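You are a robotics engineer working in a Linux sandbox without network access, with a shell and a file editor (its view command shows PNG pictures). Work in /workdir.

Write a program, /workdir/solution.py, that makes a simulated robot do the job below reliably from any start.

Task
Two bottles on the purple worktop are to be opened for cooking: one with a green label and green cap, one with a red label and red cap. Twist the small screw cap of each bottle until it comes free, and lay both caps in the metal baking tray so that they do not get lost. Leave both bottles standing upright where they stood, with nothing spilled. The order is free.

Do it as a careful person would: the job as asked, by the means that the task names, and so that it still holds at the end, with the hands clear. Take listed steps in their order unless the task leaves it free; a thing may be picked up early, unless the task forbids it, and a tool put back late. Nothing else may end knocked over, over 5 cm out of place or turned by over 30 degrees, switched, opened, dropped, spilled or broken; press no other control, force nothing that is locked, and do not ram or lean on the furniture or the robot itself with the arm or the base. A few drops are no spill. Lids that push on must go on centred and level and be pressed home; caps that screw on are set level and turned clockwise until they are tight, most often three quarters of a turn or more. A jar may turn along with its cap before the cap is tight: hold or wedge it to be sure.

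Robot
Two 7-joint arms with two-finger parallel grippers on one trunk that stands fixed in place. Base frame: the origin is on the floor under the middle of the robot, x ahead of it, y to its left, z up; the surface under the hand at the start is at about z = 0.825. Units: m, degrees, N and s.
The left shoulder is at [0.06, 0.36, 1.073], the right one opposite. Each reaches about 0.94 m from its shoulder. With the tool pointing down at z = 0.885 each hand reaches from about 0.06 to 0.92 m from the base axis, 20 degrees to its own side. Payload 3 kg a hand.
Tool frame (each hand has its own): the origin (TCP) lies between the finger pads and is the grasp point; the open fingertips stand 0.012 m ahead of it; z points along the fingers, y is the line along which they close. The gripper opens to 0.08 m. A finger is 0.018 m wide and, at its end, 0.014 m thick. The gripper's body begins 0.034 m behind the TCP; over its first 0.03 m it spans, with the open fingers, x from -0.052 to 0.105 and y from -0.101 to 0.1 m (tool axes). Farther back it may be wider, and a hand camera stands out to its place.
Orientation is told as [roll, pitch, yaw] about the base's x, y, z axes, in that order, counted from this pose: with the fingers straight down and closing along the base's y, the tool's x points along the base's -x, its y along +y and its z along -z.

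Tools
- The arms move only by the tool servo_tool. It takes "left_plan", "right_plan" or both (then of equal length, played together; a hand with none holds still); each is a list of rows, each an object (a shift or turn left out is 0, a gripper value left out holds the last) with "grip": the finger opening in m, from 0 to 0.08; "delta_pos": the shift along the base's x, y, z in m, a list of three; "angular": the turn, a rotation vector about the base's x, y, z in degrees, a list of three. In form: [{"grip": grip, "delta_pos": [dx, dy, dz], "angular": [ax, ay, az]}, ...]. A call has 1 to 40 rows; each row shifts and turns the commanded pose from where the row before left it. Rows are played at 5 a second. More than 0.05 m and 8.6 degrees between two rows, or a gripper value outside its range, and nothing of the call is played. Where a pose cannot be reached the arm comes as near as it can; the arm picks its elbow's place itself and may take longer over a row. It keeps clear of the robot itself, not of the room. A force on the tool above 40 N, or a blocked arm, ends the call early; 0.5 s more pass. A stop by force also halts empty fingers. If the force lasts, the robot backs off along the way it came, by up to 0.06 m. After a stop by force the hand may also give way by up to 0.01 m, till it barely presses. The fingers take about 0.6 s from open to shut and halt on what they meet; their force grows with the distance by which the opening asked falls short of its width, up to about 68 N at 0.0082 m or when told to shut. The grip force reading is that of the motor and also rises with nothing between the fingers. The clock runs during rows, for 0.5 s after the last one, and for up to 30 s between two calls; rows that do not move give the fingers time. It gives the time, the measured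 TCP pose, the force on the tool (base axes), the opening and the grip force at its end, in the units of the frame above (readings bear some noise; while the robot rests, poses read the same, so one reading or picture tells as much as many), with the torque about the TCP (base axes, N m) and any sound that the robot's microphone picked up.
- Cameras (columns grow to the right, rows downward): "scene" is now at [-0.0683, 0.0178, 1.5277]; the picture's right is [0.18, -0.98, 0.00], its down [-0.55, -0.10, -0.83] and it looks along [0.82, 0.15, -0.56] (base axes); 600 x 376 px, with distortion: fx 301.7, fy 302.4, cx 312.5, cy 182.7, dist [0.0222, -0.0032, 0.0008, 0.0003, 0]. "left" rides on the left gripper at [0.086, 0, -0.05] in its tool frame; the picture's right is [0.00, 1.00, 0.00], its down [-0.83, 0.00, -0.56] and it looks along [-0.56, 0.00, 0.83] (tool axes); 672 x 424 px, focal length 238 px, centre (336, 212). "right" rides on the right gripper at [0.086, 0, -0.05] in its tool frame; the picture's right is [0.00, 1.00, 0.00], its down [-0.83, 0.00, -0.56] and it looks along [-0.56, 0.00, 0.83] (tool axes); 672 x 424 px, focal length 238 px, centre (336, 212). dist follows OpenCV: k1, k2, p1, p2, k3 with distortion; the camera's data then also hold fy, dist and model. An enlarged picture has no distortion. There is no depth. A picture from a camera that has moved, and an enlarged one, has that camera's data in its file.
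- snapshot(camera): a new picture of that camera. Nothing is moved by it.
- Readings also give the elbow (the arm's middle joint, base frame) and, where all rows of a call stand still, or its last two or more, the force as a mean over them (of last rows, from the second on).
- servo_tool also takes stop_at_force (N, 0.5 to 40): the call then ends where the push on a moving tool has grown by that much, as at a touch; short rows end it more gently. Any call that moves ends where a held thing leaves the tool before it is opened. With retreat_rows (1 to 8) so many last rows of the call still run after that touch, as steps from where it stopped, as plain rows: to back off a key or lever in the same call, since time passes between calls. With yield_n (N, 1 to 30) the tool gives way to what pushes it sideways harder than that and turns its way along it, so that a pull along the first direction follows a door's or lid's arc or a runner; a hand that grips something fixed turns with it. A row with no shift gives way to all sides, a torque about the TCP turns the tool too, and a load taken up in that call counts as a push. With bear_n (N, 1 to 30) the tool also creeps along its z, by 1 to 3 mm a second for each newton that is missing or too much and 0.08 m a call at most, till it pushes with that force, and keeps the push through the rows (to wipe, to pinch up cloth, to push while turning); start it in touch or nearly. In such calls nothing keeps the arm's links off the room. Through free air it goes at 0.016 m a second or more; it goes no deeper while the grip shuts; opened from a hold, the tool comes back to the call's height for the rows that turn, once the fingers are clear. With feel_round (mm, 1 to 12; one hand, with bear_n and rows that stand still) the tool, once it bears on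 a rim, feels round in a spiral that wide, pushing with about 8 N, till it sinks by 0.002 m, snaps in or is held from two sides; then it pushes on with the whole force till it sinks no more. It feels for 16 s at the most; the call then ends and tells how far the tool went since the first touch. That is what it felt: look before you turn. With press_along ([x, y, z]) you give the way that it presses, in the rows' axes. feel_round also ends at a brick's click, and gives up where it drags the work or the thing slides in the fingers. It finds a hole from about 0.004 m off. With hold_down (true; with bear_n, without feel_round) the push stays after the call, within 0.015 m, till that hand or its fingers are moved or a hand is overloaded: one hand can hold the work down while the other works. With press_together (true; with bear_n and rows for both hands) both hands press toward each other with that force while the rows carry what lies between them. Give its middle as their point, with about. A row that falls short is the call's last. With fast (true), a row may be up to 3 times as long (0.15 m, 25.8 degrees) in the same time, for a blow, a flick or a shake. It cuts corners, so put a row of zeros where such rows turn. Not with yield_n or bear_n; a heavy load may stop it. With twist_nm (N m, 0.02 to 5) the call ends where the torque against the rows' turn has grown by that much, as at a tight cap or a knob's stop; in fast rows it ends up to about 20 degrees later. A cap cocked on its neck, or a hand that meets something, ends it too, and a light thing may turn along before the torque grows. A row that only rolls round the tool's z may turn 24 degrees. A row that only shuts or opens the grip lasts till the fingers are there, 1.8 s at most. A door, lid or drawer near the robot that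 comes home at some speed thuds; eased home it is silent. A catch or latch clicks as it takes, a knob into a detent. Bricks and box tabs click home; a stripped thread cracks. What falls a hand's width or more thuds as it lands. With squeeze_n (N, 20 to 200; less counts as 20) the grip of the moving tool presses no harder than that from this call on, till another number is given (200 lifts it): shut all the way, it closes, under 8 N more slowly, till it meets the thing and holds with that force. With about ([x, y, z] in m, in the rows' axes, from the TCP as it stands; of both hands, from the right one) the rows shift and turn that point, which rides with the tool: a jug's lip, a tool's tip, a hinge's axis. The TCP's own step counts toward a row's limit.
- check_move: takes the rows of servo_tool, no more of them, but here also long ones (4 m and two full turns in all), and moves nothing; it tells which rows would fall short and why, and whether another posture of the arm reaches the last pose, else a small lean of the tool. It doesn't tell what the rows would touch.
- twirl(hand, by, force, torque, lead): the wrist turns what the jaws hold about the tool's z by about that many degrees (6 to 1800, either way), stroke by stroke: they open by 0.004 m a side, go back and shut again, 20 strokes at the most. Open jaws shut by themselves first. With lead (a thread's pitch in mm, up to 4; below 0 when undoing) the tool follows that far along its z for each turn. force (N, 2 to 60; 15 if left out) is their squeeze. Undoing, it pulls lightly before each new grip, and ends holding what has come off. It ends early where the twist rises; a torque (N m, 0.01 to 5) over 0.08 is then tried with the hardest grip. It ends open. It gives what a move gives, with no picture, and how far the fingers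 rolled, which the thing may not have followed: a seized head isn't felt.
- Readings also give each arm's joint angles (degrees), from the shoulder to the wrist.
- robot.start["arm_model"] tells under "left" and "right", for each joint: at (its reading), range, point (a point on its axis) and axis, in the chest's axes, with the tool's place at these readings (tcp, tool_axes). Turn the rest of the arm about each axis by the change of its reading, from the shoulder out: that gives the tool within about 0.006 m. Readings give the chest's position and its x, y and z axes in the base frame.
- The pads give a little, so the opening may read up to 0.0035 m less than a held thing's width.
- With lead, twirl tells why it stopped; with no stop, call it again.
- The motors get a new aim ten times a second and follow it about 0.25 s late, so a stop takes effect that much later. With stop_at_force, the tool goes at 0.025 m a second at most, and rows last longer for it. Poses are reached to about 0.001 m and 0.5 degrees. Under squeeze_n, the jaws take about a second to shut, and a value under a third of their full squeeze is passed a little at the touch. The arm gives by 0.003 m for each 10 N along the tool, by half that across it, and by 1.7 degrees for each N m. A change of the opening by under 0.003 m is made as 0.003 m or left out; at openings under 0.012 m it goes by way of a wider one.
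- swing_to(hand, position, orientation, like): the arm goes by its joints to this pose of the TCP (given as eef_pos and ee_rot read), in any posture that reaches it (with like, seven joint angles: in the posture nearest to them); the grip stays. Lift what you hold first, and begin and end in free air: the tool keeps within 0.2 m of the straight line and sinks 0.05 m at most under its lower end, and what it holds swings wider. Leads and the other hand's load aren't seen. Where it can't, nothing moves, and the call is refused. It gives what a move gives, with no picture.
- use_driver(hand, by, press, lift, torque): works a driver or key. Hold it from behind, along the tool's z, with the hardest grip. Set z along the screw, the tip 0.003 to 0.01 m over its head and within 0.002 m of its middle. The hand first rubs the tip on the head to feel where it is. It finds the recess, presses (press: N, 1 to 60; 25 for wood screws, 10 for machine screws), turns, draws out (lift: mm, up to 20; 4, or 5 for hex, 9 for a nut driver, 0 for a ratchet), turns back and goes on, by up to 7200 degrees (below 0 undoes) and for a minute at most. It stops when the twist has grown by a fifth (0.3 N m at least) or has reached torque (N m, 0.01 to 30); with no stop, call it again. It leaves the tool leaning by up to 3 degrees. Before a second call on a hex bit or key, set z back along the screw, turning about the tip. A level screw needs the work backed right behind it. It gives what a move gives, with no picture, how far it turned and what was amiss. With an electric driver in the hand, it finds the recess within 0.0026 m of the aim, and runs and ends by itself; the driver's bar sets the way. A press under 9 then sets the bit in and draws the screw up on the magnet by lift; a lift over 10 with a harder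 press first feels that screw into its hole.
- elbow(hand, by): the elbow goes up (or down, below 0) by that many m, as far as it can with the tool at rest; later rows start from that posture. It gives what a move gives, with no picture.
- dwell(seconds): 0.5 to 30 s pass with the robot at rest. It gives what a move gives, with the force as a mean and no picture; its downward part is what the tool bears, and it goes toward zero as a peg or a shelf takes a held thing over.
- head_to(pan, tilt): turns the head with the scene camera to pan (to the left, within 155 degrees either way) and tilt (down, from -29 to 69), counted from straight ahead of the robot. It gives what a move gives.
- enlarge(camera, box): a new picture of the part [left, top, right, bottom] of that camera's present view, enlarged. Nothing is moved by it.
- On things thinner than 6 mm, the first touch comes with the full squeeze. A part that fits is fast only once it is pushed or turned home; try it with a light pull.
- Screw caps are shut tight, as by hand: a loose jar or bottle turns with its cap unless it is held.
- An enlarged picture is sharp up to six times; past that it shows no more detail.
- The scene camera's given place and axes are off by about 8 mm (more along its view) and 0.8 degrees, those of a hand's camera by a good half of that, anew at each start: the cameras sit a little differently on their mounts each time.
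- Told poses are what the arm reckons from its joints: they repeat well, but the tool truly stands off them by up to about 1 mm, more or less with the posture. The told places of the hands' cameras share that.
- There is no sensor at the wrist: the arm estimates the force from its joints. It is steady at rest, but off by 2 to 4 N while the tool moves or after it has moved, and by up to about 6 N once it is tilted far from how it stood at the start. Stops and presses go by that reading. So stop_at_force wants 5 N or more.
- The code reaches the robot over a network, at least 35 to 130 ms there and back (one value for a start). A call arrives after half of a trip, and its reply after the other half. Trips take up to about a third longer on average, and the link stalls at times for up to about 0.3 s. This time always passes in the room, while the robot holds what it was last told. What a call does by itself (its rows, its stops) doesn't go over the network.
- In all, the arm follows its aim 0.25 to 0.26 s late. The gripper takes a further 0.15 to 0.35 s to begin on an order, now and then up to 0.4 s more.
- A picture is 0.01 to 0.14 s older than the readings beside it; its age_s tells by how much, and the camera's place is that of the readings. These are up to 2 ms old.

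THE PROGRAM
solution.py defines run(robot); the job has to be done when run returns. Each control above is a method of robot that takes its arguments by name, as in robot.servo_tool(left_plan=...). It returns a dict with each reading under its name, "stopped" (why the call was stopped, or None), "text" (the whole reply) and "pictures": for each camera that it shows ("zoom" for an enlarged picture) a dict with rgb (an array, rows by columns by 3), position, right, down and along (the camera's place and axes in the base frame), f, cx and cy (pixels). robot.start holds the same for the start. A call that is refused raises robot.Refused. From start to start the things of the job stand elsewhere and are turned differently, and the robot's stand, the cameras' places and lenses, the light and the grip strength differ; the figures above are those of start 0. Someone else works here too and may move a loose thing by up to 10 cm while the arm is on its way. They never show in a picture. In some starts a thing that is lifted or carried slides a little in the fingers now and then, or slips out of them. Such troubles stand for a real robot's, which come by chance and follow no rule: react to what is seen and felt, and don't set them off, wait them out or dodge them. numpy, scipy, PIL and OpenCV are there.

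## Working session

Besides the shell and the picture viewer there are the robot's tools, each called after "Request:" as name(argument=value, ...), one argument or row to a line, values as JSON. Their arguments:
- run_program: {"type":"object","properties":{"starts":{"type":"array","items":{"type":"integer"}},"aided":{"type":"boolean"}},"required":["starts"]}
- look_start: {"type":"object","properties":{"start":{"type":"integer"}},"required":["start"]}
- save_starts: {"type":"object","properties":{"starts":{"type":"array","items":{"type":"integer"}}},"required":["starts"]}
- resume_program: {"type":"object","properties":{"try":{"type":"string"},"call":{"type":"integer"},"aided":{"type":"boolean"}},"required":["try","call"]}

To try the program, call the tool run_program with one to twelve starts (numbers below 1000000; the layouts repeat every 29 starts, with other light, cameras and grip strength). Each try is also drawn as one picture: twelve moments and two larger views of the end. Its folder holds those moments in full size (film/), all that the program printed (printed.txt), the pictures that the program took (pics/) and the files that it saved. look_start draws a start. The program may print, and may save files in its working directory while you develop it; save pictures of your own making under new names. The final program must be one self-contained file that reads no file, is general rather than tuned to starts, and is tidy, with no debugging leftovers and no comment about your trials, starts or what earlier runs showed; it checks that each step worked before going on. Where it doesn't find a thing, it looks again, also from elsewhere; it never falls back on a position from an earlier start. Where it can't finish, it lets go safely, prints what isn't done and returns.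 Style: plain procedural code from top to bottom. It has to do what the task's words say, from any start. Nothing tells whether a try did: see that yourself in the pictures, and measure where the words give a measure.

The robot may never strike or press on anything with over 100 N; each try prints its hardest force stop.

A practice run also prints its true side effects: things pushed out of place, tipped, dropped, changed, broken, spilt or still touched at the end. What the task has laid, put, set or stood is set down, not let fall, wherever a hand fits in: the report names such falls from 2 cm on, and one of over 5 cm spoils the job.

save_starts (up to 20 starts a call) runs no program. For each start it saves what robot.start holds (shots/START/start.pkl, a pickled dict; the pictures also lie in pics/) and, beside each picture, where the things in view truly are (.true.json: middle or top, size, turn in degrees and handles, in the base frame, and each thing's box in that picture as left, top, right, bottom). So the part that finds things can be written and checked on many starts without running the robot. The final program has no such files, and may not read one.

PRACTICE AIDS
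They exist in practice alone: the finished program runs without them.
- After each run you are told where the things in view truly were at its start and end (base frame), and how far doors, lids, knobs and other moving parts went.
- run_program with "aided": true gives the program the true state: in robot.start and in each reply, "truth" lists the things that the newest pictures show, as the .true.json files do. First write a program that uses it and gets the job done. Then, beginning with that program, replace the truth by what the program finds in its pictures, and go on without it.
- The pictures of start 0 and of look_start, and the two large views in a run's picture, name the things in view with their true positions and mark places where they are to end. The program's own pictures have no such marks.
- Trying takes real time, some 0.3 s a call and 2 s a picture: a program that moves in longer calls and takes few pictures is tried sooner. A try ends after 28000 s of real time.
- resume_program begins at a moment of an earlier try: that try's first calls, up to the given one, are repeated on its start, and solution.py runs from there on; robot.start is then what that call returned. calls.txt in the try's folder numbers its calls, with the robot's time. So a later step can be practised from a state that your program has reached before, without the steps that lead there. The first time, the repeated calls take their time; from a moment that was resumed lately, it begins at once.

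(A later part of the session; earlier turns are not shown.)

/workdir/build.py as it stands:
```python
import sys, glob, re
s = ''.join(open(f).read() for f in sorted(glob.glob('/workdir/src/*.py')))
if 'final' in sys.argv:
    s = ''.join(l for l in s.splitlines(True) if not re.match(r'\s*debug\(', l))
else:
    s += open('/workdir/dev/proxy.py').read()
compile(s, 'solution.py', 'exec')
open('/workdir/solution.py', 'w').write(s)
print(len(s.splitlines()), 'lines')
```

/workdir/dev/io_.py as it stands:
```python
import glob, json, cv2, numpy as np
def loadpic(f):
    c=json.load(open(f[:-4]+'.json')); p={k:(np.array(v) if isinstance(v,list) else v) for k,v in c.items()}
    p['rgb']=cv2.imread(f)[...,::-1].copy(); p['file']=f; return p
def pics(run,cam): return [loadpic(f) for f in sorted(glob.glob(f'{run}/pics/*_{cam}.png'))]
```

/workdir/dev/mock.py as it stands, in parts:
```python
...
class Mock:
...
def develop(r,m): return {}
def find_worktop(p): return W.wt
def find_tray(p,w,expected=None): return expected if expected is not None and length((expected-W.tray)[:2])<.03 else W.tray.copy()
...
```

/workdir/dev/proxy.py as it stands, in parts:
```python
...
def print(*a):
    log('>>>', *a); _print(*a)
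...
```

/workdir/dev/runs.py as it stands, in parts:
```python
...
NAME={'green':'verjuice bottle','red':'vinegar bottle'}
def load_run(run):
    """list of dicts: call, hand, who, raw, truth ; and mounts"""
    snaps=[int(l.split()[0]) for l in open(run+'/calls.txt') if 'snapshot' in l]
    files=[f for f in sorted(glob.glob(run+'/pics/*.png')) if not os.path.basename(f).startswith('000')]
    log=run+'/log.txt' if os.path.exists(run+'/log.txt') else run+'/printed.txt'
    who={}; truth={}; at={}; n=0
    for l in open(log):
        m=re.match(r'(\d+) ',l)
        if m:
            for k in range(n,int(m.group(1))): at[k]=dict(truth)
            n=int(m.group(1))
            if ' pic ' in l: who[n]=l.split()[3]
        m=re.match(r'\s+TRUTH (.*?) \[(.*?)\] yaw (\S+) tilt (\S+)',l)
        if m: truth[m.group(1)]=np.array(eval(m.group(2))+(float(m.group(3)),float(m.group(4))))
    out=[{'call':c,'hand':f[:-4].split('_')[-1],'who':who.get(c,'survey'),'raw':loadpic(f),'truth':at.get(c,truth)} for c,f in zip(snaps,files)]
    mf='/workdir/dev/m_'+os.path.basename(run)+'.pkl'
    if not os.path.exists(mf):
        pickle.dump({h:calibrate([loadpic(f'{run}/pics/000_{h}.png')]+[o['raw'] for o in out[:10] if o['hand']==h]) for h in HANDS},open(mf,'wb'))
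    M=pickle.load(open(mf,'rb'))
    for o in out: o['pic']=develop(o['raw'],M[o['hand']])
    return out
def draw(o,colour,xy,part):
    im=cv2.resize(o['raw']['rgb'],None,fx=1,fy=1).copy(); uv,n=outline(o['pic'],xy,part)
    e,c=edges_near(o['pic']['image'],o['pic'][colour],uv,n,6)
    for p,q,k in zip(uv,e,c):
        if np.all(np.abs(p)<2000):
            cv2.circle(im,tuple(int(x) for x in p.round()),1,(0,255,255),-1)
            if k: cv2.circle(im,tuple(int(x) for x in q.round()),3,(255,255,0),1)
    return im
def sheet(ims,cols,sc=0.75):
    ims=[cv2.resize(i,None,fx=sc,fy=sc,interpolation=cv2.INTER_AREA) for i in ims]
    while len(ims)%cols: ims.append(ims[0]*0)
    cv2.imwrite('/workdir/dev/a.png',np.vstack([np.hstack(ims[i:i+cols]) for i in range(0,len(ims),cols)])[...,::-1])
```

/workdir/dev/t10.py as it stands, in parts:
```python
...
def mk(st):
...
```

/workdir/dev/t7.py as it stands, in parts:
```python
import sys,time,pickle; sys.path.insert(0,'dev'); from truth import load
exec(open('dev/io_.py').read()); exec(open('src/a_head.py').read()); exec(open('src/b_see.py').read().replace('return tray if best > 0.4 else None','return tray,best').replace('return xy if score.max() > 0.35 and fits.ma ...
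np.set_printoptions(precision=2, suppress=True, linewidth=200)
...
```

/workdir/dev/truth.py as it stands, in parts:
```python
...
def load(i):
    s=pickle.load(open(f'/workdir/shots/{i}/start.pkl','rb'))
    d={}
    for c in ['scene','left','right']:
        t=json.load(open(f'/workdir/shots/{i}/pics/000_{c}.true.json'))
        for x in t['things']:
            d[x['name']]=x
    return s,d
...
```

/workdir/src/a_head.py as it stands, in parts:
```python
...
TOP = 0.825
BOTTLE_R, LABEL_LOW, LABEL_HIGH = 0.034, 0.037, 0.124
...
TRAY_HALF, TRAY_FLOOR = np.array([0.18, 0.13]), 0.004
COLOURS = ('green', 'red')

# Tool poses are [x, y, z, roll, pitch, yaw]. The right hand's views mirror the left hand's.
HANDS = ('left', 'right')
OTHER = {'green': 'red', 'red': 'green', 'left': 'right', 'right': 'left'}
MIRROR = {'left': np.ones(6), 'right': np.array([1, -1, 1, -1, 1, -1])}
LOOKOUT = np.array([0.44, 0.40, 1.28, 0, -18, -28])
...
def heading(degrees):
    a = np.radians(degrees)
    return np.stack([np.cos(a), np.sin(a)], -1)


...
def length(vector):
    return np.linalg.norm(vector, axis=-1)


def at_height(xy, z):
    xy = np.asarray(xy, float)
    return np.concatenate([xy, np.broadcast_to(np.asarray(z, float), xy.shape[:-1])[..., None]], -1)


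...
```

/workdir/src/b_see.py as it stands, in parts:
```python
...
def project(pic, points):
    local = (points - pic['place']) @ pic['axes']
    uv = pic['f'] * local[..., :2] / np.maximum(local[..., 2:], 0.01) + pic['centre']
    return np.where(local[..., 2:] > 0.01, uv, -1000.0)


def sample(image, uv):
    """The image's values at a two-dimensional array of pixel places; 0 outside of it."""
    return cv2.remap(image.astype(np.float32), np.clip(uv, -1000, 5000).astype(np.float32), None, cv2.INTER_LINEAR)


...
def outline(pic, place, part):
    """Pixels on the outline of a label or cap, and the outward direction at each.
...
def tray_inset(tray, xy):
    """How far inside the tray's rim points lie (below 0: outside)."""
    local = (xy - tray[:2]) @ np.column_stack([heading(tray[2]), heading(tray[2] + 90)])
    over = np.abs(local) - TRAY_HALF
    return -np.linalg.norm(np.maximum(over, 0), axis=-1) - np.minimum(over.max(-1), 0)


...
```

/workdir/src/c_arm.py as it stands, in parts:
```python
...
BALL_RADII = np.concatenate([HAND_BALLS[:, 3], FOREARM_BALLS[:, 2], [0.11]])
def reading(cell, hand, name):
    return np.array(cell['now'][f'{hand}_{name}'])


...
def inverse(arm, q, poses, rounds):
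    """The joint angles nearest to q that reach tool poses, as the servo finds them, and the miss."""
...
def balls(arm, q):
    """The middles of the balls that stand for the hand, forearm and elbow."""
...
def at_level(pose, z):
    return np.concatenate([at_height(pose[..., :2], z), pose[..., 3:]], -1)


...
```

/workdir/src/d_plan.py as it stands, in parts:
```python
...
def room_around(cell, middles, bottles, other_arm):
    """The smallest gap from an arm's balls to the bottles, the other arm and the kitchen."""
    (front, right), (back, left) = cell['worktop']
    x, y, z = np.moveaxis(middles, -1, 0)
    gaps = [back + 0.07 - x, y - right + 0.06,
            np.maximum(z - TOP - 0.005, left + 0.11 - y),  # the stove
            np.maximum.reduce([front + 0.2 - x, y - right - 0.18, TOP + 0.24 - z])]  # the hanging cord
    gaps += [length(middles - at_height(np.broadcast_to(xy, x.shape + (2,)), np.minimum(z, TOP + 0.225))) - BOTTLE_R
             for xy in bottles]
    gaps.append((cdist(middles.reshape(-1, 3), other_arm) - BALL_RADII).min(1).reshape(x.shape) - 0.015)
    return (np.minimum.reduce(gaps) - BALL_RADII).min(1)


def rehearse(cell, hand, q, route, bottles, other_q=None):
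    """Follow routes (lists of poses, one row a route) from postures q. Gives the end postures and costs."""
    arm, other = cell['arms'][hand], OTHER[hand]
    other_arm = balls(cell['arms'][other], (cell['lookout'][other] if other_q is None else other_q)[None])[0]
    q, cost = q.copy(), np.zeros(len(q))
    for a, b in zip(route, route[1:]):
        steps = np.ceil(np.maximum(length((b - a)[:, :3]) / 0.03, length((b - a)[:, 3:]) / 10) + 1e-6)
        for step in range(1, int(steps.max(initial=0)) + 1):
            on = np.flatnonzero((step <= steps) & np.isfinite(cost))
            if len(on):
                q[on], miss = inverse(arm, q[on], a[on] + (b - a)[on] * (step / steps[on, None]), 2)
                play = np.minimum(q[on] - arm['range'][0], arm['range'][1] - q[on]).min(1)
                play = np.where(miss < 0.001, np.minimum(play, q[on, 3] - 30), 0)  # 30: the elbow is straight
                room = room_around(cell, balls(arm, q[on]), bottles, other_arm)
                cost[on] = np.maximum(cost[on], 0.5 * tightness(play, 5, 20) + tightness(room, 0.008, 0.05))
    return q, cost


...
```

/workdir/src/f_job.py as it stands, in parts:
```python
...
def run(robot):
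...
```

```bash
cd /workdir && cat > dev/t19.py <<'EOF'
exec(open('dev/mock.py').read().split("if __name__")[0])
wd=way_down
def way_down(cell,hand,spots,cost):
    r=wd(cell,hand,spots,cost)
    arm=cell['arms'][hand]; q=reading(cell,hand,'joint angles'); oq=reading(cell,OTHER[hand],'joint angles')
    oa=balls(cell['arms'][OTHER[hand]],oq[None])[0]
    d=cdist(balls(arm,q[None])[0],oa)-BALL_RADII-BALL_RADII[:,None]
    q2,_=inverse(arm,q[None],at_level(cell['aim'][hand],TOP+.247)[None],5); d2=cdist(balls(arm,q2)[0],oa)-BALL_RADII-BALL_RADII[:,None]
    print('  here',cell['aim'][hand],'q',q.round(),'left',cell['aim']['left'],'gap arm %.3f (%.3f at cap)'%(d.min(),d2.min()),np.unravel_index(d.argmin(),d.shape),'room',room_around(cell,balls(arm,q[None]),[b['at'] for b in cell['bottles'].values()],oa),'->',None if r is None else (r[1],tray_inset(cell['tray'],r[1][:2])))
    return r
for st in map(int,sys.argv[1:]):
    W=Mock(st,st,0); print(st,W.tray,W.b); run(W)
EOF
export OMP_NUM_THREADS=1 OPENBLAS_NUM_THREADS=1; python3 dev/t19.py 18 28 2>&1 | cut -c1-400
```

```text
18 [ 0.738 -0.473 -5.   ] {'green': array([0.558, 0.1  ]), 'red': array([ 0.565, -0.233])}
  here [  0.557   0.098   1.13    0.      0.    240.503] q [  23.   24.   25.   80.  -10.   79. -192.] left [  0.556   0.102   0.956   0.    -78.    -63.52 ] gap arm 0.073 (0.046 at cap) (np.int64(11), np.int64(20)) room [0.044] -> (array([  0.625,  -0.455,   0.9  ,  -0.   ,  -0.   , -29.553]), np.float64(0.065861195746175))
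  here [  0.565  -0.233   1.13    0.      0.    210.726] q [   0.   -7.   13.  118.    2.   69. -198.] left [  0.563  -0.229   0.956   0.    -78.    -67.566] gap arm 0.055 (0.032 at cap) (np.int64(9), np.int64(20)) room [0.04] -> None
Looking again, as the right hand finds no free way down.
  here [  0.44  -0.4    1.28  -0.   -18.    28.  ] q [  0. -40.  -8. 129.   5.  76. -35.] left [  0.44   0.4    1.28   0.   -18.   -28.  ] gap arm 0.524 (0.528 at cap) (np.int64(25), np.int64(25)) room [0.179] -> (array([ 0.625, -0.53 ,  0.9  ,  0.   ,  0.   , 23.248]), np.float64(0.06336830327828533))
Both bottles are open and their caps lie in the tray.
28 [ 0.76 -0.53 45.  ] {'green': array([ 0.636, -0.12 ]), 'red': array([ 0.709, -0.004])}
  here [  0.66   -0.331   1.13    0.      0.    199.515] q [  -0.    7.    3.  100.   -0.   72. -196.] left [  0.659  -0.327   0.956   0.    -78.    -72.987] gap arm 0.047 (0.023 at cap) (np.int64(9), np.int64(20)) room [0.032] -> (array([  0.675,  -0.555,   0.9  ,   0.   ,   0.   , 122.416]), np.float64(0.08757359312880712))
  here [  0.66   -0.001   1.13    0.      0.    237.674] q [  19.   28.   16.   71.   -8.   81. -203.] left [  0.659   0.004   0.954   0.    -78.    -77.331] gap arm 0.072 (0.052 at cap) (np.int64(14), np.int64(20)) room [0.044] -> (array([  0.675,  -0.305,   0.9  ,   0.   ,   0.   , 125.12 ]), np.float64(-0.08920310216782992))
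Looking again, as the red cap is not seen in the tray.
  here [  0.44  -0.4    1.28  -0.   -18.    28.  ] q [  0. -40.  -8. 129.   5.  76. -35.] left [  0.44   0.4    1.28   0.   -18.   -28.  ] gap arm 0.524 (0.528 at cap) (np.int64(25), np.int64(25)) room [0.179] -> (array([  0.675,  -0.307,   0.9  ,  -0.   ,  -0.   , -15.032]), np.float64(-0.08813658852350464))
  here [  0.675  -0.307   1.13   -0.     -0.    -15.032] q [-3. 10.  8. 97. -2. 73. 21.] left [  0.44   0.4    1.28   0.   -18.   -28.  ] gap arm 0.519 (0.520 at cap) (np.int64(21), np.int64(11)) room [0.085] -> (array([  0.725,  -0.48 ,   0.9  ,  -0.   ,  -0.   , -10.221]), np.float64(0.0698959235991434))
Both bottles are open and their caps lie in the tray.
```

```bash
cd /workdir && python3 - <<'EOF'
exec(open('dev/t10.py').read().split("if __name__")[0])
for st in (0,1,18,26,28):
    s,d=load(st); c=mk(st)
    print(st,c['worktop'].ravel(),{k:v for k,v in d.items() if k not in ('verjuice bottle','vinegar bottle','baking tray','lid')})
EOF
ls runs/007_start18/film runs/007_start26/pics | head -40 | tr '\n' ' '
```

```text
0 [ 0.5  -0.68  0.95  0.55] {}
1 [ 0.5  -0.63  0.95  0.6 ] {}
18 [ 0.5  -0.63  0.95  0.6 ] {'heater adapter cord': {'name': 'heater adapter cord', 'centre': [0.788, -0.559, 1.296], 'corners': [[1.05, -0.439, 1.183], [1.05, -0.439, 1.183], [0.63, -0.63, 1.686], [0.63, -0.63, 1.686]], 'top_z': 1.686, 'box': [210, 359, 255, 424]}}
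26 [ 0.55 -0.73  1.    0.5 ] {'heater adapter cord': {'name': 'heater adapter cord', 'centre': [0.838, -0.609, 1.296], 'corners': [[1.1, -0.489, 1.183], [1.1, -0.489, 1.183], [0.68, -0.68, 1.686], [0.68, -0.68, 1.686]], 'top_z': 1.686, 'box': [209, 351, 277, 424]}}
28 [ 0.6  -0.63  1.05  0.6 ] {}
runs/007_start18/film: 00_0s.png 01_18s.png 02_31s.png 03_51s.png 04_64s.png 05_89s.png 06_104s.png 07_124s.png 08_143s.png 09_174s.png 10_194s.png 11_229s.png  runs/007_start26/pics: 000_left.json 000_left.png 000_right.json 000_right.png 000_scene.json 000_scene.png 002_left.json 002_left.png 005_right.json 005_right.png 007_left.json 007_left.png 010_right.json 010_right.png 012_left.json 012_left.png 015_right.json 015_right.png 017_left.json 017_left.png 020_right.json 020_right.png 022_left.json 022_left.png 025_right.json 
```

```bash
cd /workdir && cat > dev/t17.py <<'EOF'
exec(open('dev/runs.py').read())
R=load_run('runs/007_start18')
sheet([o['raw']['rgb'] for o in R[:10] if o['hand']=='right'][:4],2,1.0)
for o in R[:10]: print(o['hand'],o['pic']['place'])
EOF
python3 dev/t17.py
```

```text
left [0.43 0.42 1.3 ]
right [ 0.44 -0.42  1.29]
left [0.54 0.31 1.3 ]
right [ 0.54 -0.31  1.29]
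left [0.45 0.19 1.3 ]
right [ 0.45 -0.19  1.29]
left [0.38 0.29 1.25]
right [ 0.39 -0.28  1.24]
left [0.35 0.45 1.3 ]
right [ 0.35 -0.44  1.29]
```

View /workdir/dev/a.png

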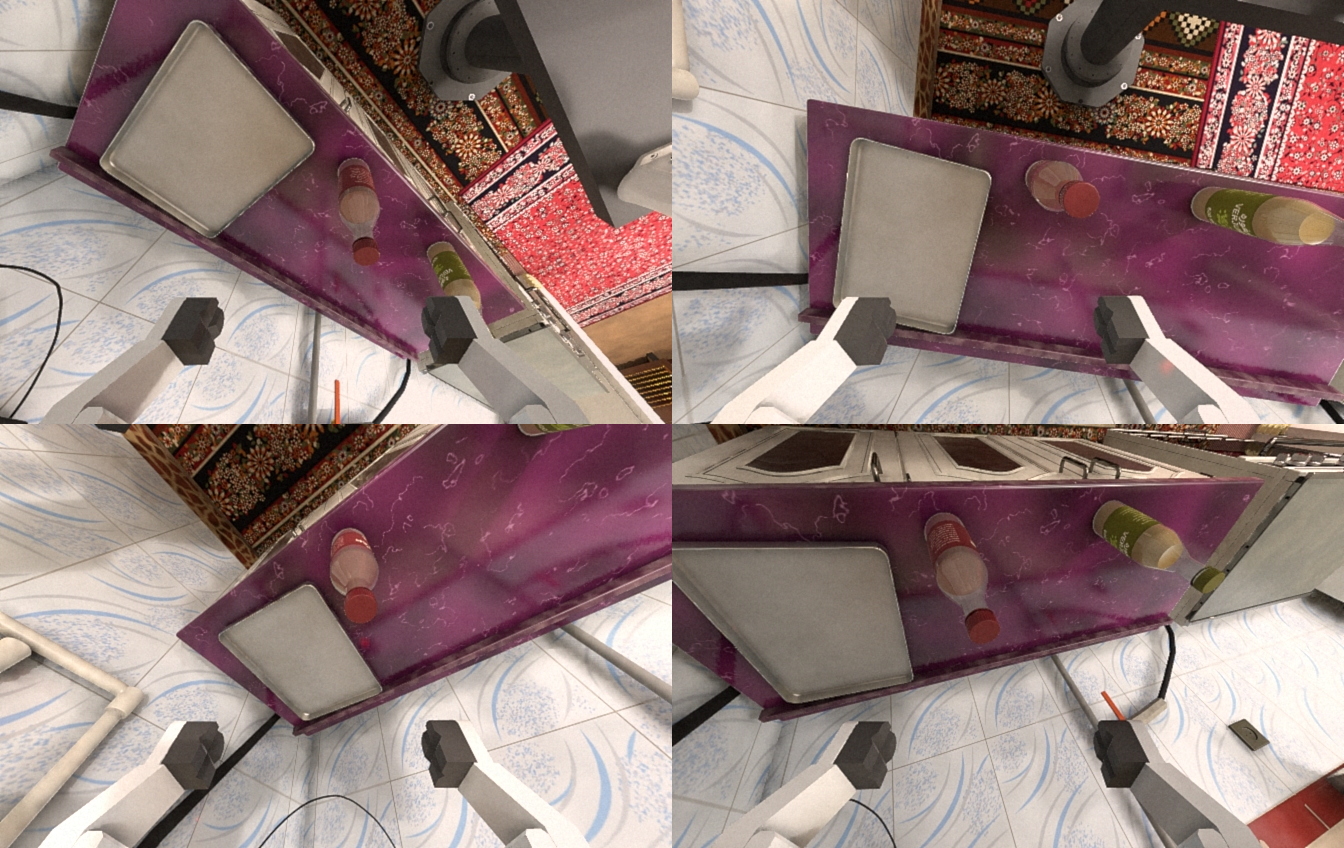

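```bash
cd /workdir && cat > dev/t17.py <<'EOF'
exec(open('dev/runs.py').read())
R=load_run('runs/007_start18')
pics=[o['pic'] for o in R if o['hand']=='right']
print(find_worktop([o['pic'] for o in R[:10]]))
a,b=np.array([1.05,-0.439]),np.array([0.63,-0.63])
u=np.linspace(-0.1,1.1,400); z=np.linspace(1.75,0.85,600)
P=at_height(np.broadcast_to((a+(b-a)*u[:,None])[None],(600,400,2)),np.broadcast_to(z[:,None],(600,400)))
ims=[]
for p in pics:
    im=(np.clip(sample(p['image'],project(p,P)),0,1)*255).astype(np.uint8)
    if (im.sum(2)>0).mean()>0.3 and all(length(p['place']-q)>0.05 for q,_ in ims):
        for zz in (1.0,1.1,1.2,1.3): r=int((1.75-zz)/0.9*600); im[r,::4]=(255,0,0)
        for uu in (0,.25,.5,.75,1): c=int((uu+.1)/1.2*400); im[::4,c]=(255,0,0)
        ims.append((p['place'],im))
print([q for q,_ in ims[:8]])
sheet([i for _,i in ims[:8]],4,0.8)
EOF
python3 dev/t17.py
```

```text
[[ 0.5  -0.68]
 [ 0.95  0.55]]
[array([ 0.45, -0.19,  1.29]), array([ 0.35, -0.44,  1.29])]
```

View /workdir/dev/a.png

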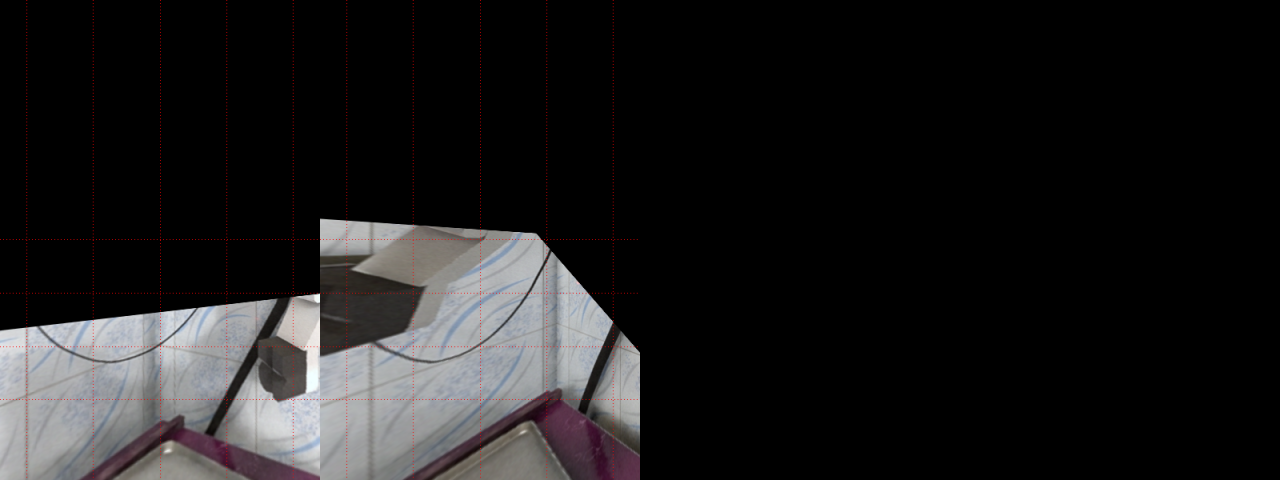

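```bash
cd /workdir && python3 - <<'EOF'
s=open('src/a_head.py').read()
s=s.replace("COLOURS = ('green', 'red')\n","""COLOURS = ('green', 'red')
# A cord hangs in a loop over the worktop's right end; points on it, from the near right corner.
CORD_KNOTS = np.array([(0.55, 0.24, 0.35), (0.49, 0.21, 0.27), (0.42, 0.18, 0.245), (0.34, 0.145, 0.275),
                       (0.27, 0.115, 0.375), (0.225, 0.095, 0.47), (0.17, 0.07, 0.66), (0.13, 0.05, 0.86)])
CORD = np.linspace(CORD_KNOTS[:-1], CORD_KNOTS[1:], 3, endpoint=False).reshape(-1, 3)
""")
open('src/a_head.py','w').write(s)
s=open('src/d_plan.py').read()
old=s[s.index("    gaps = [back + 0.07 - x"):s.index("def rehearse")]
new='''    gaps = [back + 0.07 - x, y - right + 0.06, np.maximum(z - TOP - 0.005, left + 0.11 - y)]  # walls and stove
    gaps += [length(middles - at_height(np.broadcast_to(xy, x.shape + (2,)), np.minimum(z, TOP + 0.225))) - BOTTLE_R
             for xy in bottles]
    for centres, radii in ((other_arm, BALL_RADII + 0.015), (CORD + [front, right, TOP], 0.015)):
        gaps.append((cdist(middles.reshape(-1, 3), centres) - radii).min(1).reshape(x.shape))
    return (np.minimum.reduce(gaps) - BALL_RADII).min(1)


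'''
s=s.replace(old,new)
open('src/d_plan.py','w').write(s)
# mock: true worktop from the cord where known
EOF
python3 - <<'EOF'
import re,glob
for f in sorted(glob.glob('/workdir/runs/007_*/printed.txt')):
    print(f.split('/')[3],re.search(r'# stock (\[.*?\])',open(f).read()).group(1))
EOF
export OMP_NUM_THREADS=1 OPENBLAS_NUM_THREADS=1; python3 dev/t19.py 18 28 2>&1 | cut -c1-400; python3 build.py
```

```text
007_start0 [ 0.495 -0.685  0.945  0.545]
007_start1 [ 0.495 -0.635  0.945  0.595]
007_start10 [ 0.545 -0.685  0.995  0.545]
007_start11 [ 0.495 -0.735  0.945  0.5  ]
007_start14 [ 0.545 -0.685  0.99   0.55 ]
007_start17 [ 0.595 -0.685  1.04   0.545]
007_start18 [ 0.495 -0.685  0.945  0.545]
007_start19 [ 0.59  -0.735  1.045  0.495]
007_start23 [ 0.545 -0.685  0.995  0.545]
007_start24 [ 0.545 -0.73   0.985  0.495]
007_start26 [ 0.545 -0.735  0.99   0.495]
007_start7 [ 0.595 -0.735  1.045  0.495]
18 [ 0.738 -0.473 -5.   ] {'green': array([0.558, 0.1  ]), 'red': array([ 0.565, -0.233])}
  here [  0.557   0.098   1.13    0.      0.    240.503] q [  23.   24.   25.   80.  -10.   79. -192.] left [  0.556   0.102   0.956   0.    -78.    -63.52 ] gap arm 0.073 (0.046 at cap) (np.int64(11), np.int64(20)) room [0.044] -> (array([  0.65 ,  -0.455,   0.9  ,   0.   ,   0.   , 110.845]), np.float64(0.09076606319846865))
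  here [  0.564  -0.234   1.13    0.      0.    214.01 ] q [   0.   -7.   13.  118.    2.   69. -201.] left [  0.564  -0.229   0.956   0.    -78.    -67.566] gap arm 0.058 (0.032 at cap) (np.int64(9), np.int64(20)) room [0.043] -> (array([  0.725,  -0.43 ,   0.9  ,  -0.   ,  -0.   , -46.017]), np.float64(0.08829665263777423))
Both bottles are open and their caps lie in the tray.
28 [ 0.76 -0.53 45.  ] {'green': array([ 0.636, -0.12 ]), 'red': array([ 0.709, -0.004])}
  here [  0.66   -0.331   1.13    0.      0.    199.515] q [  -0.    7.    3.  100.   -0.   72. -196.] left [  0.659  -0.327   0.956   0.    -78.    -72.987] gap arm 0.047 (0.023 at cap) (np.int64(9), np.int64(20)) room [0.032] -> (array([  0.7  ,  -0.555,   0.9  ,   0.   ,   0.   , 143.063]), np.float64(0.10525126265847082))
  here [  0.659  -0.      1.13    0.      0.    233.157] q [  19.   28.   16.   71.   -8.   81. -198.] left [  0.659   0.004   0.954   0.    -78.    -77.331] gap arm 0.069 (0.046 at cap) (np.int64(11), np.int64(20)) room [0.044] -> (array([  0.8  ,  -0.455,   0.9  ,   0.   ,   0.   , 172.692]), np.float64(0.09868272016354665))
Both bottles are open and their caps lie in the tray.
1190 lines
```

Request:
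run_program(
  starts=[7,10,18,23,1,2,5,13,21,25,28,9],
  aided=true,
)

```text
start 7: the program ran to its end; ended at 414 s after 264 calls; force stops 0; side effects: none; picture: runs/008_start7/film.png
truly, at the start (base frame, m): verjuice bottle middle [0.63, 0.046, 0.949], turned 170.0 degrees; baking tray middle [0.765, -0.524, 0.837], turned -54.0 degrees; vinegar bottle middle [0.94, -0.171, 0.949], turned 21.0 degrees; lid middle [0.63, 0.046, 1.068], turned 170.0 degrees; heater adapter cord middle [0.888, -0.609, 1.296]; lid middle [0.94, -0.171, 1.068], turned 21.0 degrees
truly, at the end (base frame, m): verjuice bottle middle [0.63, 0.046, 0.949], turned 169.0 degrees; baking tray middle [0.765, -0.524, 0.837], turned -54.0 degrees; vinegar bottle middle [0.941, -0.173, 0.949], turned 20.0 degrees
truly, parts that move: cooker gas valve turns from 0 (shut) to 90 (open) degrees: 0 at the start, 0 to 0 on the way, 0 at the end; right corner cupboard door turns from 0 (shut) to 100 (open) degrees: 0 at the start, 0 to 0 on the way, 0 at the end
Both bottles are open and their caps lie in the tray.

start 10: the program ran to its end; ended at 389 s after 251 calls; force stops 0; side effects: none; picture: runs/008_start10/film.png
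truly, at the start (base frame, m): verjuice bottle middle [0.86, 0.351, 0.949], turned 137.0 degrees; baking tray middle [0.811, -0.28, 0.837], turned 95.0 degrees; vinegar bottle middle [0.578, -0.008, 0.949], turned -17.0 degrees; lid middle [0.578, -0.008, 1.068], turned -17.0 degrees; lid middle [0.86, 0.351, 1.068], turned 137.0 degrees
truly, at the end (base frame, m): verjuice bottle middle [0.86, 0.352, 0.949], turned 137.0 degrees; baking tray middle [0.811, -0.279, 0.837], turned 95.0 degrees; vinegar bottle middle [0.578, -0.008, 0.949], turned -16.0 degrees; heater adapter cord middle [0.838, -0.559, 1.296]
truly, parts that move: cooker gas valve turns from 0 (shut) to 90 (open) degrees: 0 at the start, 0 to 0 on the way, 0 at the end
Both bottles are open and their caps lie in the tray.

start 18: the program ran to its end; ended at 268 s after 150 calls; force stops 0; side effects: none; picture: runs/008_start18/film.png
truly, at the start (base frame, m): verjuice bottle middle [0.558, 0.1, 0.949], turned 37.0 degrees; baking tray middle [0.738, -0.473, 0.837], turned -5.0 degrees; vinegar bottle middle [0.565, -0.233, 0.949], turned 173.0 degrees; lid middle [0.565, -0.233, 1.068], turned 173.0 degrees; lid middle [0.558, 0.1, 1.068], turned 37.0 degrees; heater adapter cord middle [0.788, -0.559, 1.296]
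truly, at the end (base frame, m): verjuice bottle middle [0.558, 0.101, 0.949], turned 37.0 degrees; baking tray middle [0.737, -0.472, 0.837], turned -5.0 degrees; vinegar bottle middle [0.565, -0.233, 0.949], turned 173.0 degrees; heater adapter cord middle [0.788, -0.559, 1.296]
truly, parts that move: cooker gas valve turns from 0 (shut) to 90 (open) degrees: 0 at the start, 0 to 0 on the way, 0 at the end
Both bottles are open and their caps lie in the tray.

start 23: the program ran to its end; ended at 600 s after 410 calls; force stops 0; side effects: none; picture: runs/008_start23/film.png
truly, at the start (base frame, m): verjuice bottle middle [0.741, 0.079, 0.949], turned 108.0 degrees; baking tray middle [0.68, -0.516, 0.837], turned -104.0 degrees; vinegar bottle middle [0.644, 0.125, 0.949], turned 83.0 degrees; lid middle [0.644, 0.125, 1.068], turned 83.0 degrees; lid middle [0.741, 0.079, 1.068], turned 108.0 degrees
truly, at the end (base frame, m): verjuice bottle middle [0.742, 0.079, 0.949], turned 108.0 degrees; baking tray middle [0.681, -0.515, 0.837], turned -104.0 degrees; vinegar bottle middle [0.644, 0.125, 0.949], turned 83.0 degrees; heater adapter cord middle [0.838, -0.559, 1.296]
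truly, parts that move: cooker gas valve turns from 0 (shut) to 90 (open) degrees: 0 at the start, 0 to 0 on the way, 0 at the end; right corner cupboard door turns from 0 (shut) to 100 (open) degrees: 0 at the start, 0 to 0 on the way, 0 at the end
Looking again, as the tray has been moved.
Looking again, as the tray has been moved.
Looking again, as the tray has been moved.
Both bottles are open and their caps lie in the tray.

start 1: the program ran to its end; ended at 326 s after 194 calls; force stops 0; side effects: none; picture: runs/008_start1/film.png
truly, at the start (base frame, m): verjuice bottle middle [0.827, 0.279, 0.949], turned -41.0 degrees; baking tray middle [0.688, -0.414, 0.837], turned 54.0 degrees; vinegar bottle middle [0.547, 0.102, 0.949], turned -120.0 degrees; lid middle [0.547, 0.102, 1.068], turned -120.0 degrees; lid middle [0.827, 0.279, 1.068], turned -41.0 degrees
truly, at the end (base frame, m): verjuice bottle middle [0.827, 0.278, 0.949], turned -39.0 degrees; baking tray middle [0.688, -0.413, 0.837], turned 55.0 degrees; vinegar bottle middle [0.546, 0.102, 0.949], turned -121.0 degrees; heater adapter cord middle [0.788, -0.509, 1.296]
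truly, parts that move: cooker gas valve turns from 0 (shut) to 90 (open) degrees: 0 at the start, 0 to 0 on the way, 0 at the end; right corner cupboard door turns from 0 (shut) to 100 (open) degrees: 0 at the start, 0 to 0 on the way, 0 at the end
Both bottles are open and their caps lie in the tray.

start 2: the program ran to its end; ended at 404 s after 270 calls; force stops 0; side effects: none; picture: runs/008_start2/film.png
truly, at the start (base frame, m): verjuice bottle middle [0.605, 0.368, 0.949], turned 75.0 degrees; baking tray middle [0.655, -0.141, 0.837], turned -21.0 degrees; vinegar bottle middle [0.77, 0.153, 0.949], turned -131.0 degrees; lid middle [0.605, 0.368, 1.068], turned 75.0 degrees; lid middle [0.77, 0.153, 1.068], turned -131.0 degrees
truly, at the end (base frame, m): verjuice bottle middle [0.606, 0.368, 0.949], turned 75.0 degrees; baking tray middle [0.655, -0.14, 0.837], turned -21.0 degrees; vinegar bottle middle [0.771, 0.153, 0.949], turned -134.0 degrees; heater adapter cord middle [0.788, -0.509, 1.296]
truly, parts that move: cooker gas valve turns from 0 (shut) to 90 (open) degrees: 0 at the start, 0 to 0 on the way, 0 at the end; middle corner cupboard door turns from 0 (shut) to 100 (open) degrees: 0 at the start, 0 to 0 on the way, 0 at the end; oven knob turns from 0 (shut) to 210 (open) degrees: 0 at the start, 0 to 0 on the way, 0 at the end
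Both bottles are open and their caps lie in the tray.

start 5: the program ran to its end; ended at 359 s after 216 calls; force stops 0; side effects: none; picture: runs/008_start5/film.png
truly, at the start (base frame, m): verjuice bottle middle [0.779, 0.241, 0.949], turned -74.0 degrees; baking tray middle [0.789, -0.39, 0.837], turned 101.0 degrees; vinegar bottle middle [0.734, -0.004, 0.949], turned -141.0 degrees; lid middle [0.734, -0.004, 1.068], turned -141.0 degrees; lid middle [0.779, 0.241, 1.068], turned -74.0 degrees
truly, at the end (base frame, m): verjuice bottle middle [0.775, 0.246, 0.949], turned -78.0 degrees; baking tray middle [0.789, -0.389, 0.837], turned 101.0 degrees; vinegar bottle middle [0.734, -0.003, 0.949], turned -141.0 degrees; heater adapter cord middle [0.838, -0.559, 1.296]
truly, parts that move: cooker gas valve turns from 0 (shut) to 90 (open) degrees: 0 at the start, 0 to 0 on the way, 0 at the end
Both bottles are open and their caps lie in the tray.

start 13: the program ran to its end; ended at 814 s after 554 calls; force stops 0; side effects: none; picture: runs/008_start13/film.png
truly, at the start (base frame, m): verjuice bottle middle [0.841, 0.046, 0.949], turned 167.0 degrees; baking tray middle [0.727, -0.41, 0.837], turned 108.0 degrees; vinegar bottle middle [0.681, 0.17, 0.949], turned -128.0 degrees; lid middle [0.681, 0.17, 1.068], turned -128.0 degrees; lid middle [0.841, 0.046, 1.068], turned 167.0 degrees
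truly, at the end (base frame, m): verjuice bottle middle [0.841, 0.046, 0.949], turned 171.0 degrees; baking tray middle [0.727, -0.41, 0.837], turned 108.0 degrees; vinegar bottle middle [0.682, 0.171, 0.949], turned -123.0 degrees; heater adapter cord middle [0.838, -0.559, 1.296]
truly, parts that move: cooker gas valve turns from 0 (shut) to 90 (open) degrees: 0 at the start, 0 to 0 on the way, 0 at the end; oven knob turns from 0 (shut) to 210 (open) degrees: 0 at the start, 0 to 0 on the way, 0 at the end; right corner cupboard door turns from 0 (shut) to 100 (open) degrees: 0 at the start, 0 to 0 on the way, 0 at the end
Looking again, as the green bottle has been moved.
Looking again, as the green bottle has been moved.
Looking again, as the green bottle has been moved.
Looking again, as the green bottle has been moved.
Looking again, as the green bottle has been moved.
Looking again, as the green bottle has been moved.
Looking again, as the red bottle has been moved.
Both bottles are open and their caps lie in the tray.

start 21: the program ran to its end; ended at 421 s after 267 calls; force stops 0; side effects: none; picture: runs/008_start21/film.png
truly, at the start (base frame, m): verjuice bottle middle [0.892, 0.332, 0.949], turned -55.0 degrees; baking tray middle [0.759, -0.417, 0.837], turned 15.0 degrees; vinegar bottle middle [0.646, 0.135, 0.949], turned -142.0 degrees; lid middle [0.646, 0.135, 1.068], turned -142.0 degrees
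truly, at the end (base frame, m): verjuice bottle middle [0.892, 0.331, 0.949], turned -55.0 degrees; baking tray middle [0.759, -0.417, 0.837], turned 15.0 degrees; vinegar bottle middle [0.647, 0.135, 0.949], turned -142.0 degrees; heater adapter cord middle [0.838, -0.559, 1.296]
truly, parts that move: cooker gas valve turns from 0 (shut) to 90 (open) degrees: 0 at the start, 0 to 0 on the way, 0 at the end; right corner cupboard door turns from 0 (shut) to 100 (open) degrees: 0 at the start, 0 to 0 on the way, 0 at the end
Both bottles are open and their caps lie in the tray.

start 25: the program ran to its end; ended at 693 s after 519 calls; force stops 0; side effects: bottle was pushed out of place; picture: runs/008_start25/film.png
truly, at the start (base frame, m): verjuice bottle middle [0.691, 0.093, 0.949], turned -174.0 degrees; baking tray middle [0.732, -0.364, 0.837], turned -110.0 degrees; vinegar bottle middle [0.865, 0.023, 0.949], turned 116.0 degrees; lid middle [0.691, 0.093, 1.068], turned -174.0 degrees; lid middle [0.865, 0.023, 1.068], turned 116.0 degrees
truly, at the end (base frame, m): verjuice bottle middle [0.954, 0.474, 0.949], turned -152.0 degrees; baking tray middle [0.732, -0.364, 0.837], turned -110.0 degrees; vinegar bottle middle [0.726, -0.029, 0.949], turned 117.0 degrees
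truly, parts that move: cooker gas valve turns from 0 (shut) to 90 (open) degrees: 0 at the start, 0 to 0 on the way, 0 at the end
Looking again, as the green bottle has been moved.
Looking again, as the green bottle has been moved.
Looking again, as the green bottle has been moved.
Looking again, as the green bottle has been moved.
Looking again, as the green bottle has been moved.
Looking again, as the green bottle has been moved.
Looking again, as the green bottle has been moved.
Looking again, as the green bottle has been moved.
Not done: the green bottle is not in its place; the green bottle is not open; the green cap is not in the tray; the red bottle is not in its place; the red bottle is not open; the red cap is not in the tray.

start 28: the program ran to its end; ended at 705 s after 529 calls; force stops 0; side effects: none; picture: runs/008_start28/film.png
truly, at the start (base frame, m): verjuice bottle middle [0.636, -0.12, 0.949], turned -50.0 degrees; baking tray middle [0.76, -0.53, 0.837], turned 45.0 degrees; vinegar bottle middle [0.709, -0.004, 0.949], turned -171.0 degrees; lid middle [0.636, -0.12, 1.068], turned -50.0 degrees; lid middle [0.709, -0.004, 1.068], turned -171.0 degrees
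truly, at the end (base frame, m): verjuice bottle middle [0.634, -0.116, 0.949], turned -52.0 degrees; baking tray middle [0.76, -0.53, 0.837], turned 45.0 degrees; vinegar bottle middle [0.709, -0.004, 0.949], turned -171.0 degrees; lid middle [0.634, -0.116, 1.068], turned -52.0 degrees
Looking again, as the tray has been moved.
Looking again, as the tray has been moved.
Looking again, as the tray has been moved.
Looking again, as the tray has been moved.
Looking again, as the tray has been moved.
Looking again, as the tray has been moved.
Looking again, as the tray has been moved.
Looking again, as the tray has been moved.
Not done: the green bottle is not open; the green cap is not in the tray.

start 9: the program ran to its end; ended at 298 s after 182 calls; force stops 0; side effects: none; picture: runs/008_start9/film.png
truly, at the start (base frame, m): verjuice bottle middle [0.583, -0.029, 0.949], turned 57.0 degrees; baking tray middle [0.81, -0.396, 0.837], turned -82.0 degrees; vinegar bottle middle [0.861, 0.012, 0.949], turned -110.0 degrees; lid middle [0.583, -0.029, 1.068], turned 57.0 degrees; lid middle [0.861, 0.012, 1.068], turned -110.0 degrees
truly, at the end (base frame, m): verjuice bottle middle [0.583, -0.028, 0.949], turned 57.0 degrees; baking tray middle [0.81, -0.396, 0.837], turned -82.0 degrees; vinegar bottle middle [0.861, 0.012, 0.949], turned -110.0 degrees; heater adapter cord middle [0.838, -0.609, 1.296]
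truly, parts that move: cooker gas valve turns from 0 (shut) to 90 (open) degrees: 0 at the start, 0 to 0 on the way, 0 at the end
Both bottles are open and their caps lie in the tray.
```

```bash
cd /workdir; ls runs/008_start25 | head; for s in 13 25 23 28; do echo == $s; grep -B5 ">>> Looking" runs/008_start$s/log.txt | grep -v "^--" | cut -c1-170 | awk 'NR<=12 || /red bottle has/'; done; grep -B6 ">>> Looking again, as the red" runs/008_start13/log.txt | cut -c1-170
```

```text
calls.txt
film
film.png
log.txt
pics
printed.txt
solution.py
== 13
34 pic right work>take_bottle>watch
35 pic left work>take_bottle>watch
   # find_bottle green [866.104  88.097   1.763] 0.92 0.61
   # find_bottle red [683.182 167.259  -0.466] 1.55 0.8
   # find_tray 0.73 0.0
>>> Looking again, as the green bottle has been moved.
72 pic right work>take_bottle>watch
73 pic left work>take_bottle>watch
   # find_bottle green [868.995  87.098   2.249] 1.0 0.6
   # find_bottle red [681.578 167.785  -0.103] 1.02 0.75
   # find_tray 0.65 0.0
>>> Looking again, as the green bottle has been moved.
>>> Looking again, as the red bottle has been moved.
== 25
107 pic left work>carry>haul
   # label_edge 390
108 pic right work>carry>haul>watch
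   # find_bottle green [967.285 497.353  -0.017] 0.79 0.57
   # find_tray 0.82 0.0
>>> Looking again, as the green bottle has been moved.
162 pic left work>carry>haul
   # label_edge 391
163 pic right work>carry>haul>watch
   # find_bottle green [971.261 503.896  -0.002] 0.84 0.68
   # find_tray 0.82 0.0
>>> Looking again, as the green bottle has been moved.
== 23
150 pic left work>take_bottle>watch
151 pic right work>take_bottle>watch
   # find_bottle green [ 603.578 -172.557   -0.051] 1.51 0.82
   # find_bottle red [644.789 126.031   0.001] 0.2 0.18
   # find_tray 0.58 0.08
>>> Looking again, as the tray has been moved.
188 pic left work>take_bottle>watch
189 pic right work>take_bottle>watch
   # find_bottle green [ 603.349 -172.446    0.139] 1.47 0.8
   # find_bottle red [644.199 126.127   0.001] 0.24 0.23
   # find_tray 0.58 0.08
>>> Looking again, as the tray has been moved.
== 28
117 pic right work>carry>haul
   # label_edge 413
118 pic left work>carry>haul>watch
   # find_bottle red [710.797  -5.453  -0.028] 0.79 0.59
   # find_tray 0.52 0.09
>>> Looking again, as the tray has been moved.
172 pic right work>carry>haul
   # label_edge 411
173 pic left work>carry>haul>watch
   # find_bottle red [710.685  -4.048  -0.031] 0.8 0.59
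   # find_tray 0.52 0.09
>>> Looking again, as the tray has been moved.
      TRUTH lid [0.724, -0.024, 1.082] yaw 168.0 tilt 0
332 pic left work>carry>haul
   # label_edge 414
333 pic right work>carry>haul>watch
   # find_bottle red [919.436 491.544  -0.016] 0.7 0.64
   # find_tray 0.91 0.0
>>> Looking again, as the red bottle has been moved.
```

```bash
cd /workdir && cat > dev/t20.py <<'EOF'
exec(open('dev/runs.py').read())
ims=[]
def get(R,call): return next(o for o in R if o['call']==call)
for st,calls,c,xy in ((13,(34,35),'green',(.866,.088)),(25,(108,),'green',(.967,.497)),(13,(333,),'red',(.919,.4915)),(23,(150,151),None,None),(28,(118,),None,None)):
    R=load_run(f'runs/008_start{st}'); P=[get(R,k) for k in calls]
    for o in P:
        if c:
            im=draw(o,c,at_height(xy,0),'label'); print(st,o['truth'][NAME[c]])
            uv,_=outline(o['pic'],at_height(o['truth'][NAME[c]][:2],0),'label')
            for p in uv:
                if np.abs(p).max()<2000: cv2.circle(im,tuple(int(x) for x in p.round()),1,(255,0,0),-1)
        else:
            im=o['raw']['rgb'].copy(); wt=find_worktop([o['pic'] for o in R[:10]]); t0=find_tray([o['pic'] for o in R[:10]],wt); t1=find_tray([o['pic'] for o in P],wt); print(st,t0,t1,o['truth']['baking tray'])
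            for t,col in ((t0,(255,0,0)),(t1,(0,255,255))):
                cs=t[:2]+np.array([(1,1),(1,-1),(-1,-1),(-1,1)])*TRAY_HALF@np.array([heading(t[2]),heading(t[2]+90)])
                pts=np.linspace(cs,np.roll(cs,1,0),30).reshape(-1,2)
                for p in project(o['pic'],at_height(pts,TOP+.015)):
                    if np.abs(p).max()<2000: cv2.circle(im,tuple(int(x) for x in p.round()),1,col,-1)
        ims.append(im)
sheet(ims,3,0.9)
EOF
python3 dev/t20.py
```

```text
bash:  3814 Killed                     python3 dev/t20.py
```

View /workdir/dev/a.png

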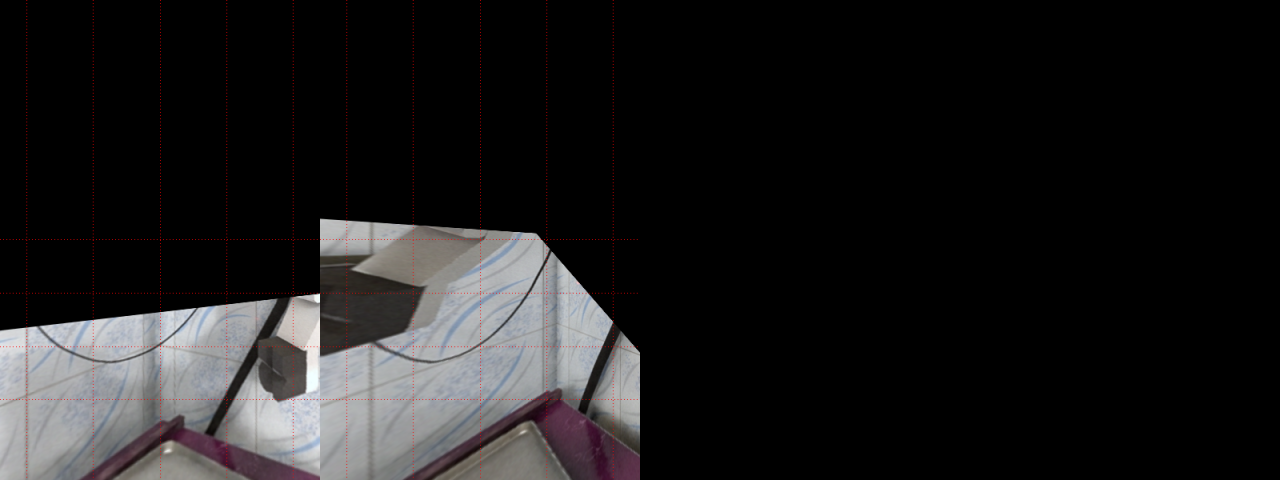

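```bash
cd /workdir && python3 - <<'EOF'
s=open('dev/runs.py').read()
s=s.replace("def load_run(run):","""class Lazy(dict):
    def __missing__(s,k):
        if k=='raw': return loadpic(s['file'])
        if k=='pic': return develop(s['raw'],s['mount'])
        raise KeyError(k)
def load_run(run):""")
s=s.replace("out=[{'call':c,","out=[Lazy({'call':c,").replace("'raw':loadpic(f),'truth':at.get(c,truth)}","'file':f,'truth':at.get(c,truth)})")
s=s.replace("for o in out: o['pic']=develop(o['raw'],M[o['hand']])","for o in out: o['mount']=M[o['hand']]")
open('dev/runs.py','w').write(s)
EOF
python3 dev/t20.py; ls runs/008_start13/pics | wc -l; grep -c snapshot runs/008_start13/calls.txt
```

```text
13 [  0.84   0.05   0.95 167.     0.  ]
13 [  0.84   0.05   0.95 167.     0.  ]
25 [   0.95    0.47    0.95 -152.      0.  ]
13 [   0.91    0.47    0.95 -128.      0.  ]
23 [ 0.69 -0.52 78.  ] [ 0.67  0.37 90.  ] [   0.68   -0.52    0.84 -104.      0.  ]
23 [ 0.69 -0.52 78.  ] [ 0.67  0.37 90.  ] [   0.68   -0.52    0.84 -104.      0.  ]
28 [ 0.76 -0.53 45.  ] [ 0.72 -0.5  90.  ] [ 0.76 -0.53  0.84 45.    0.  ]
566
280
```

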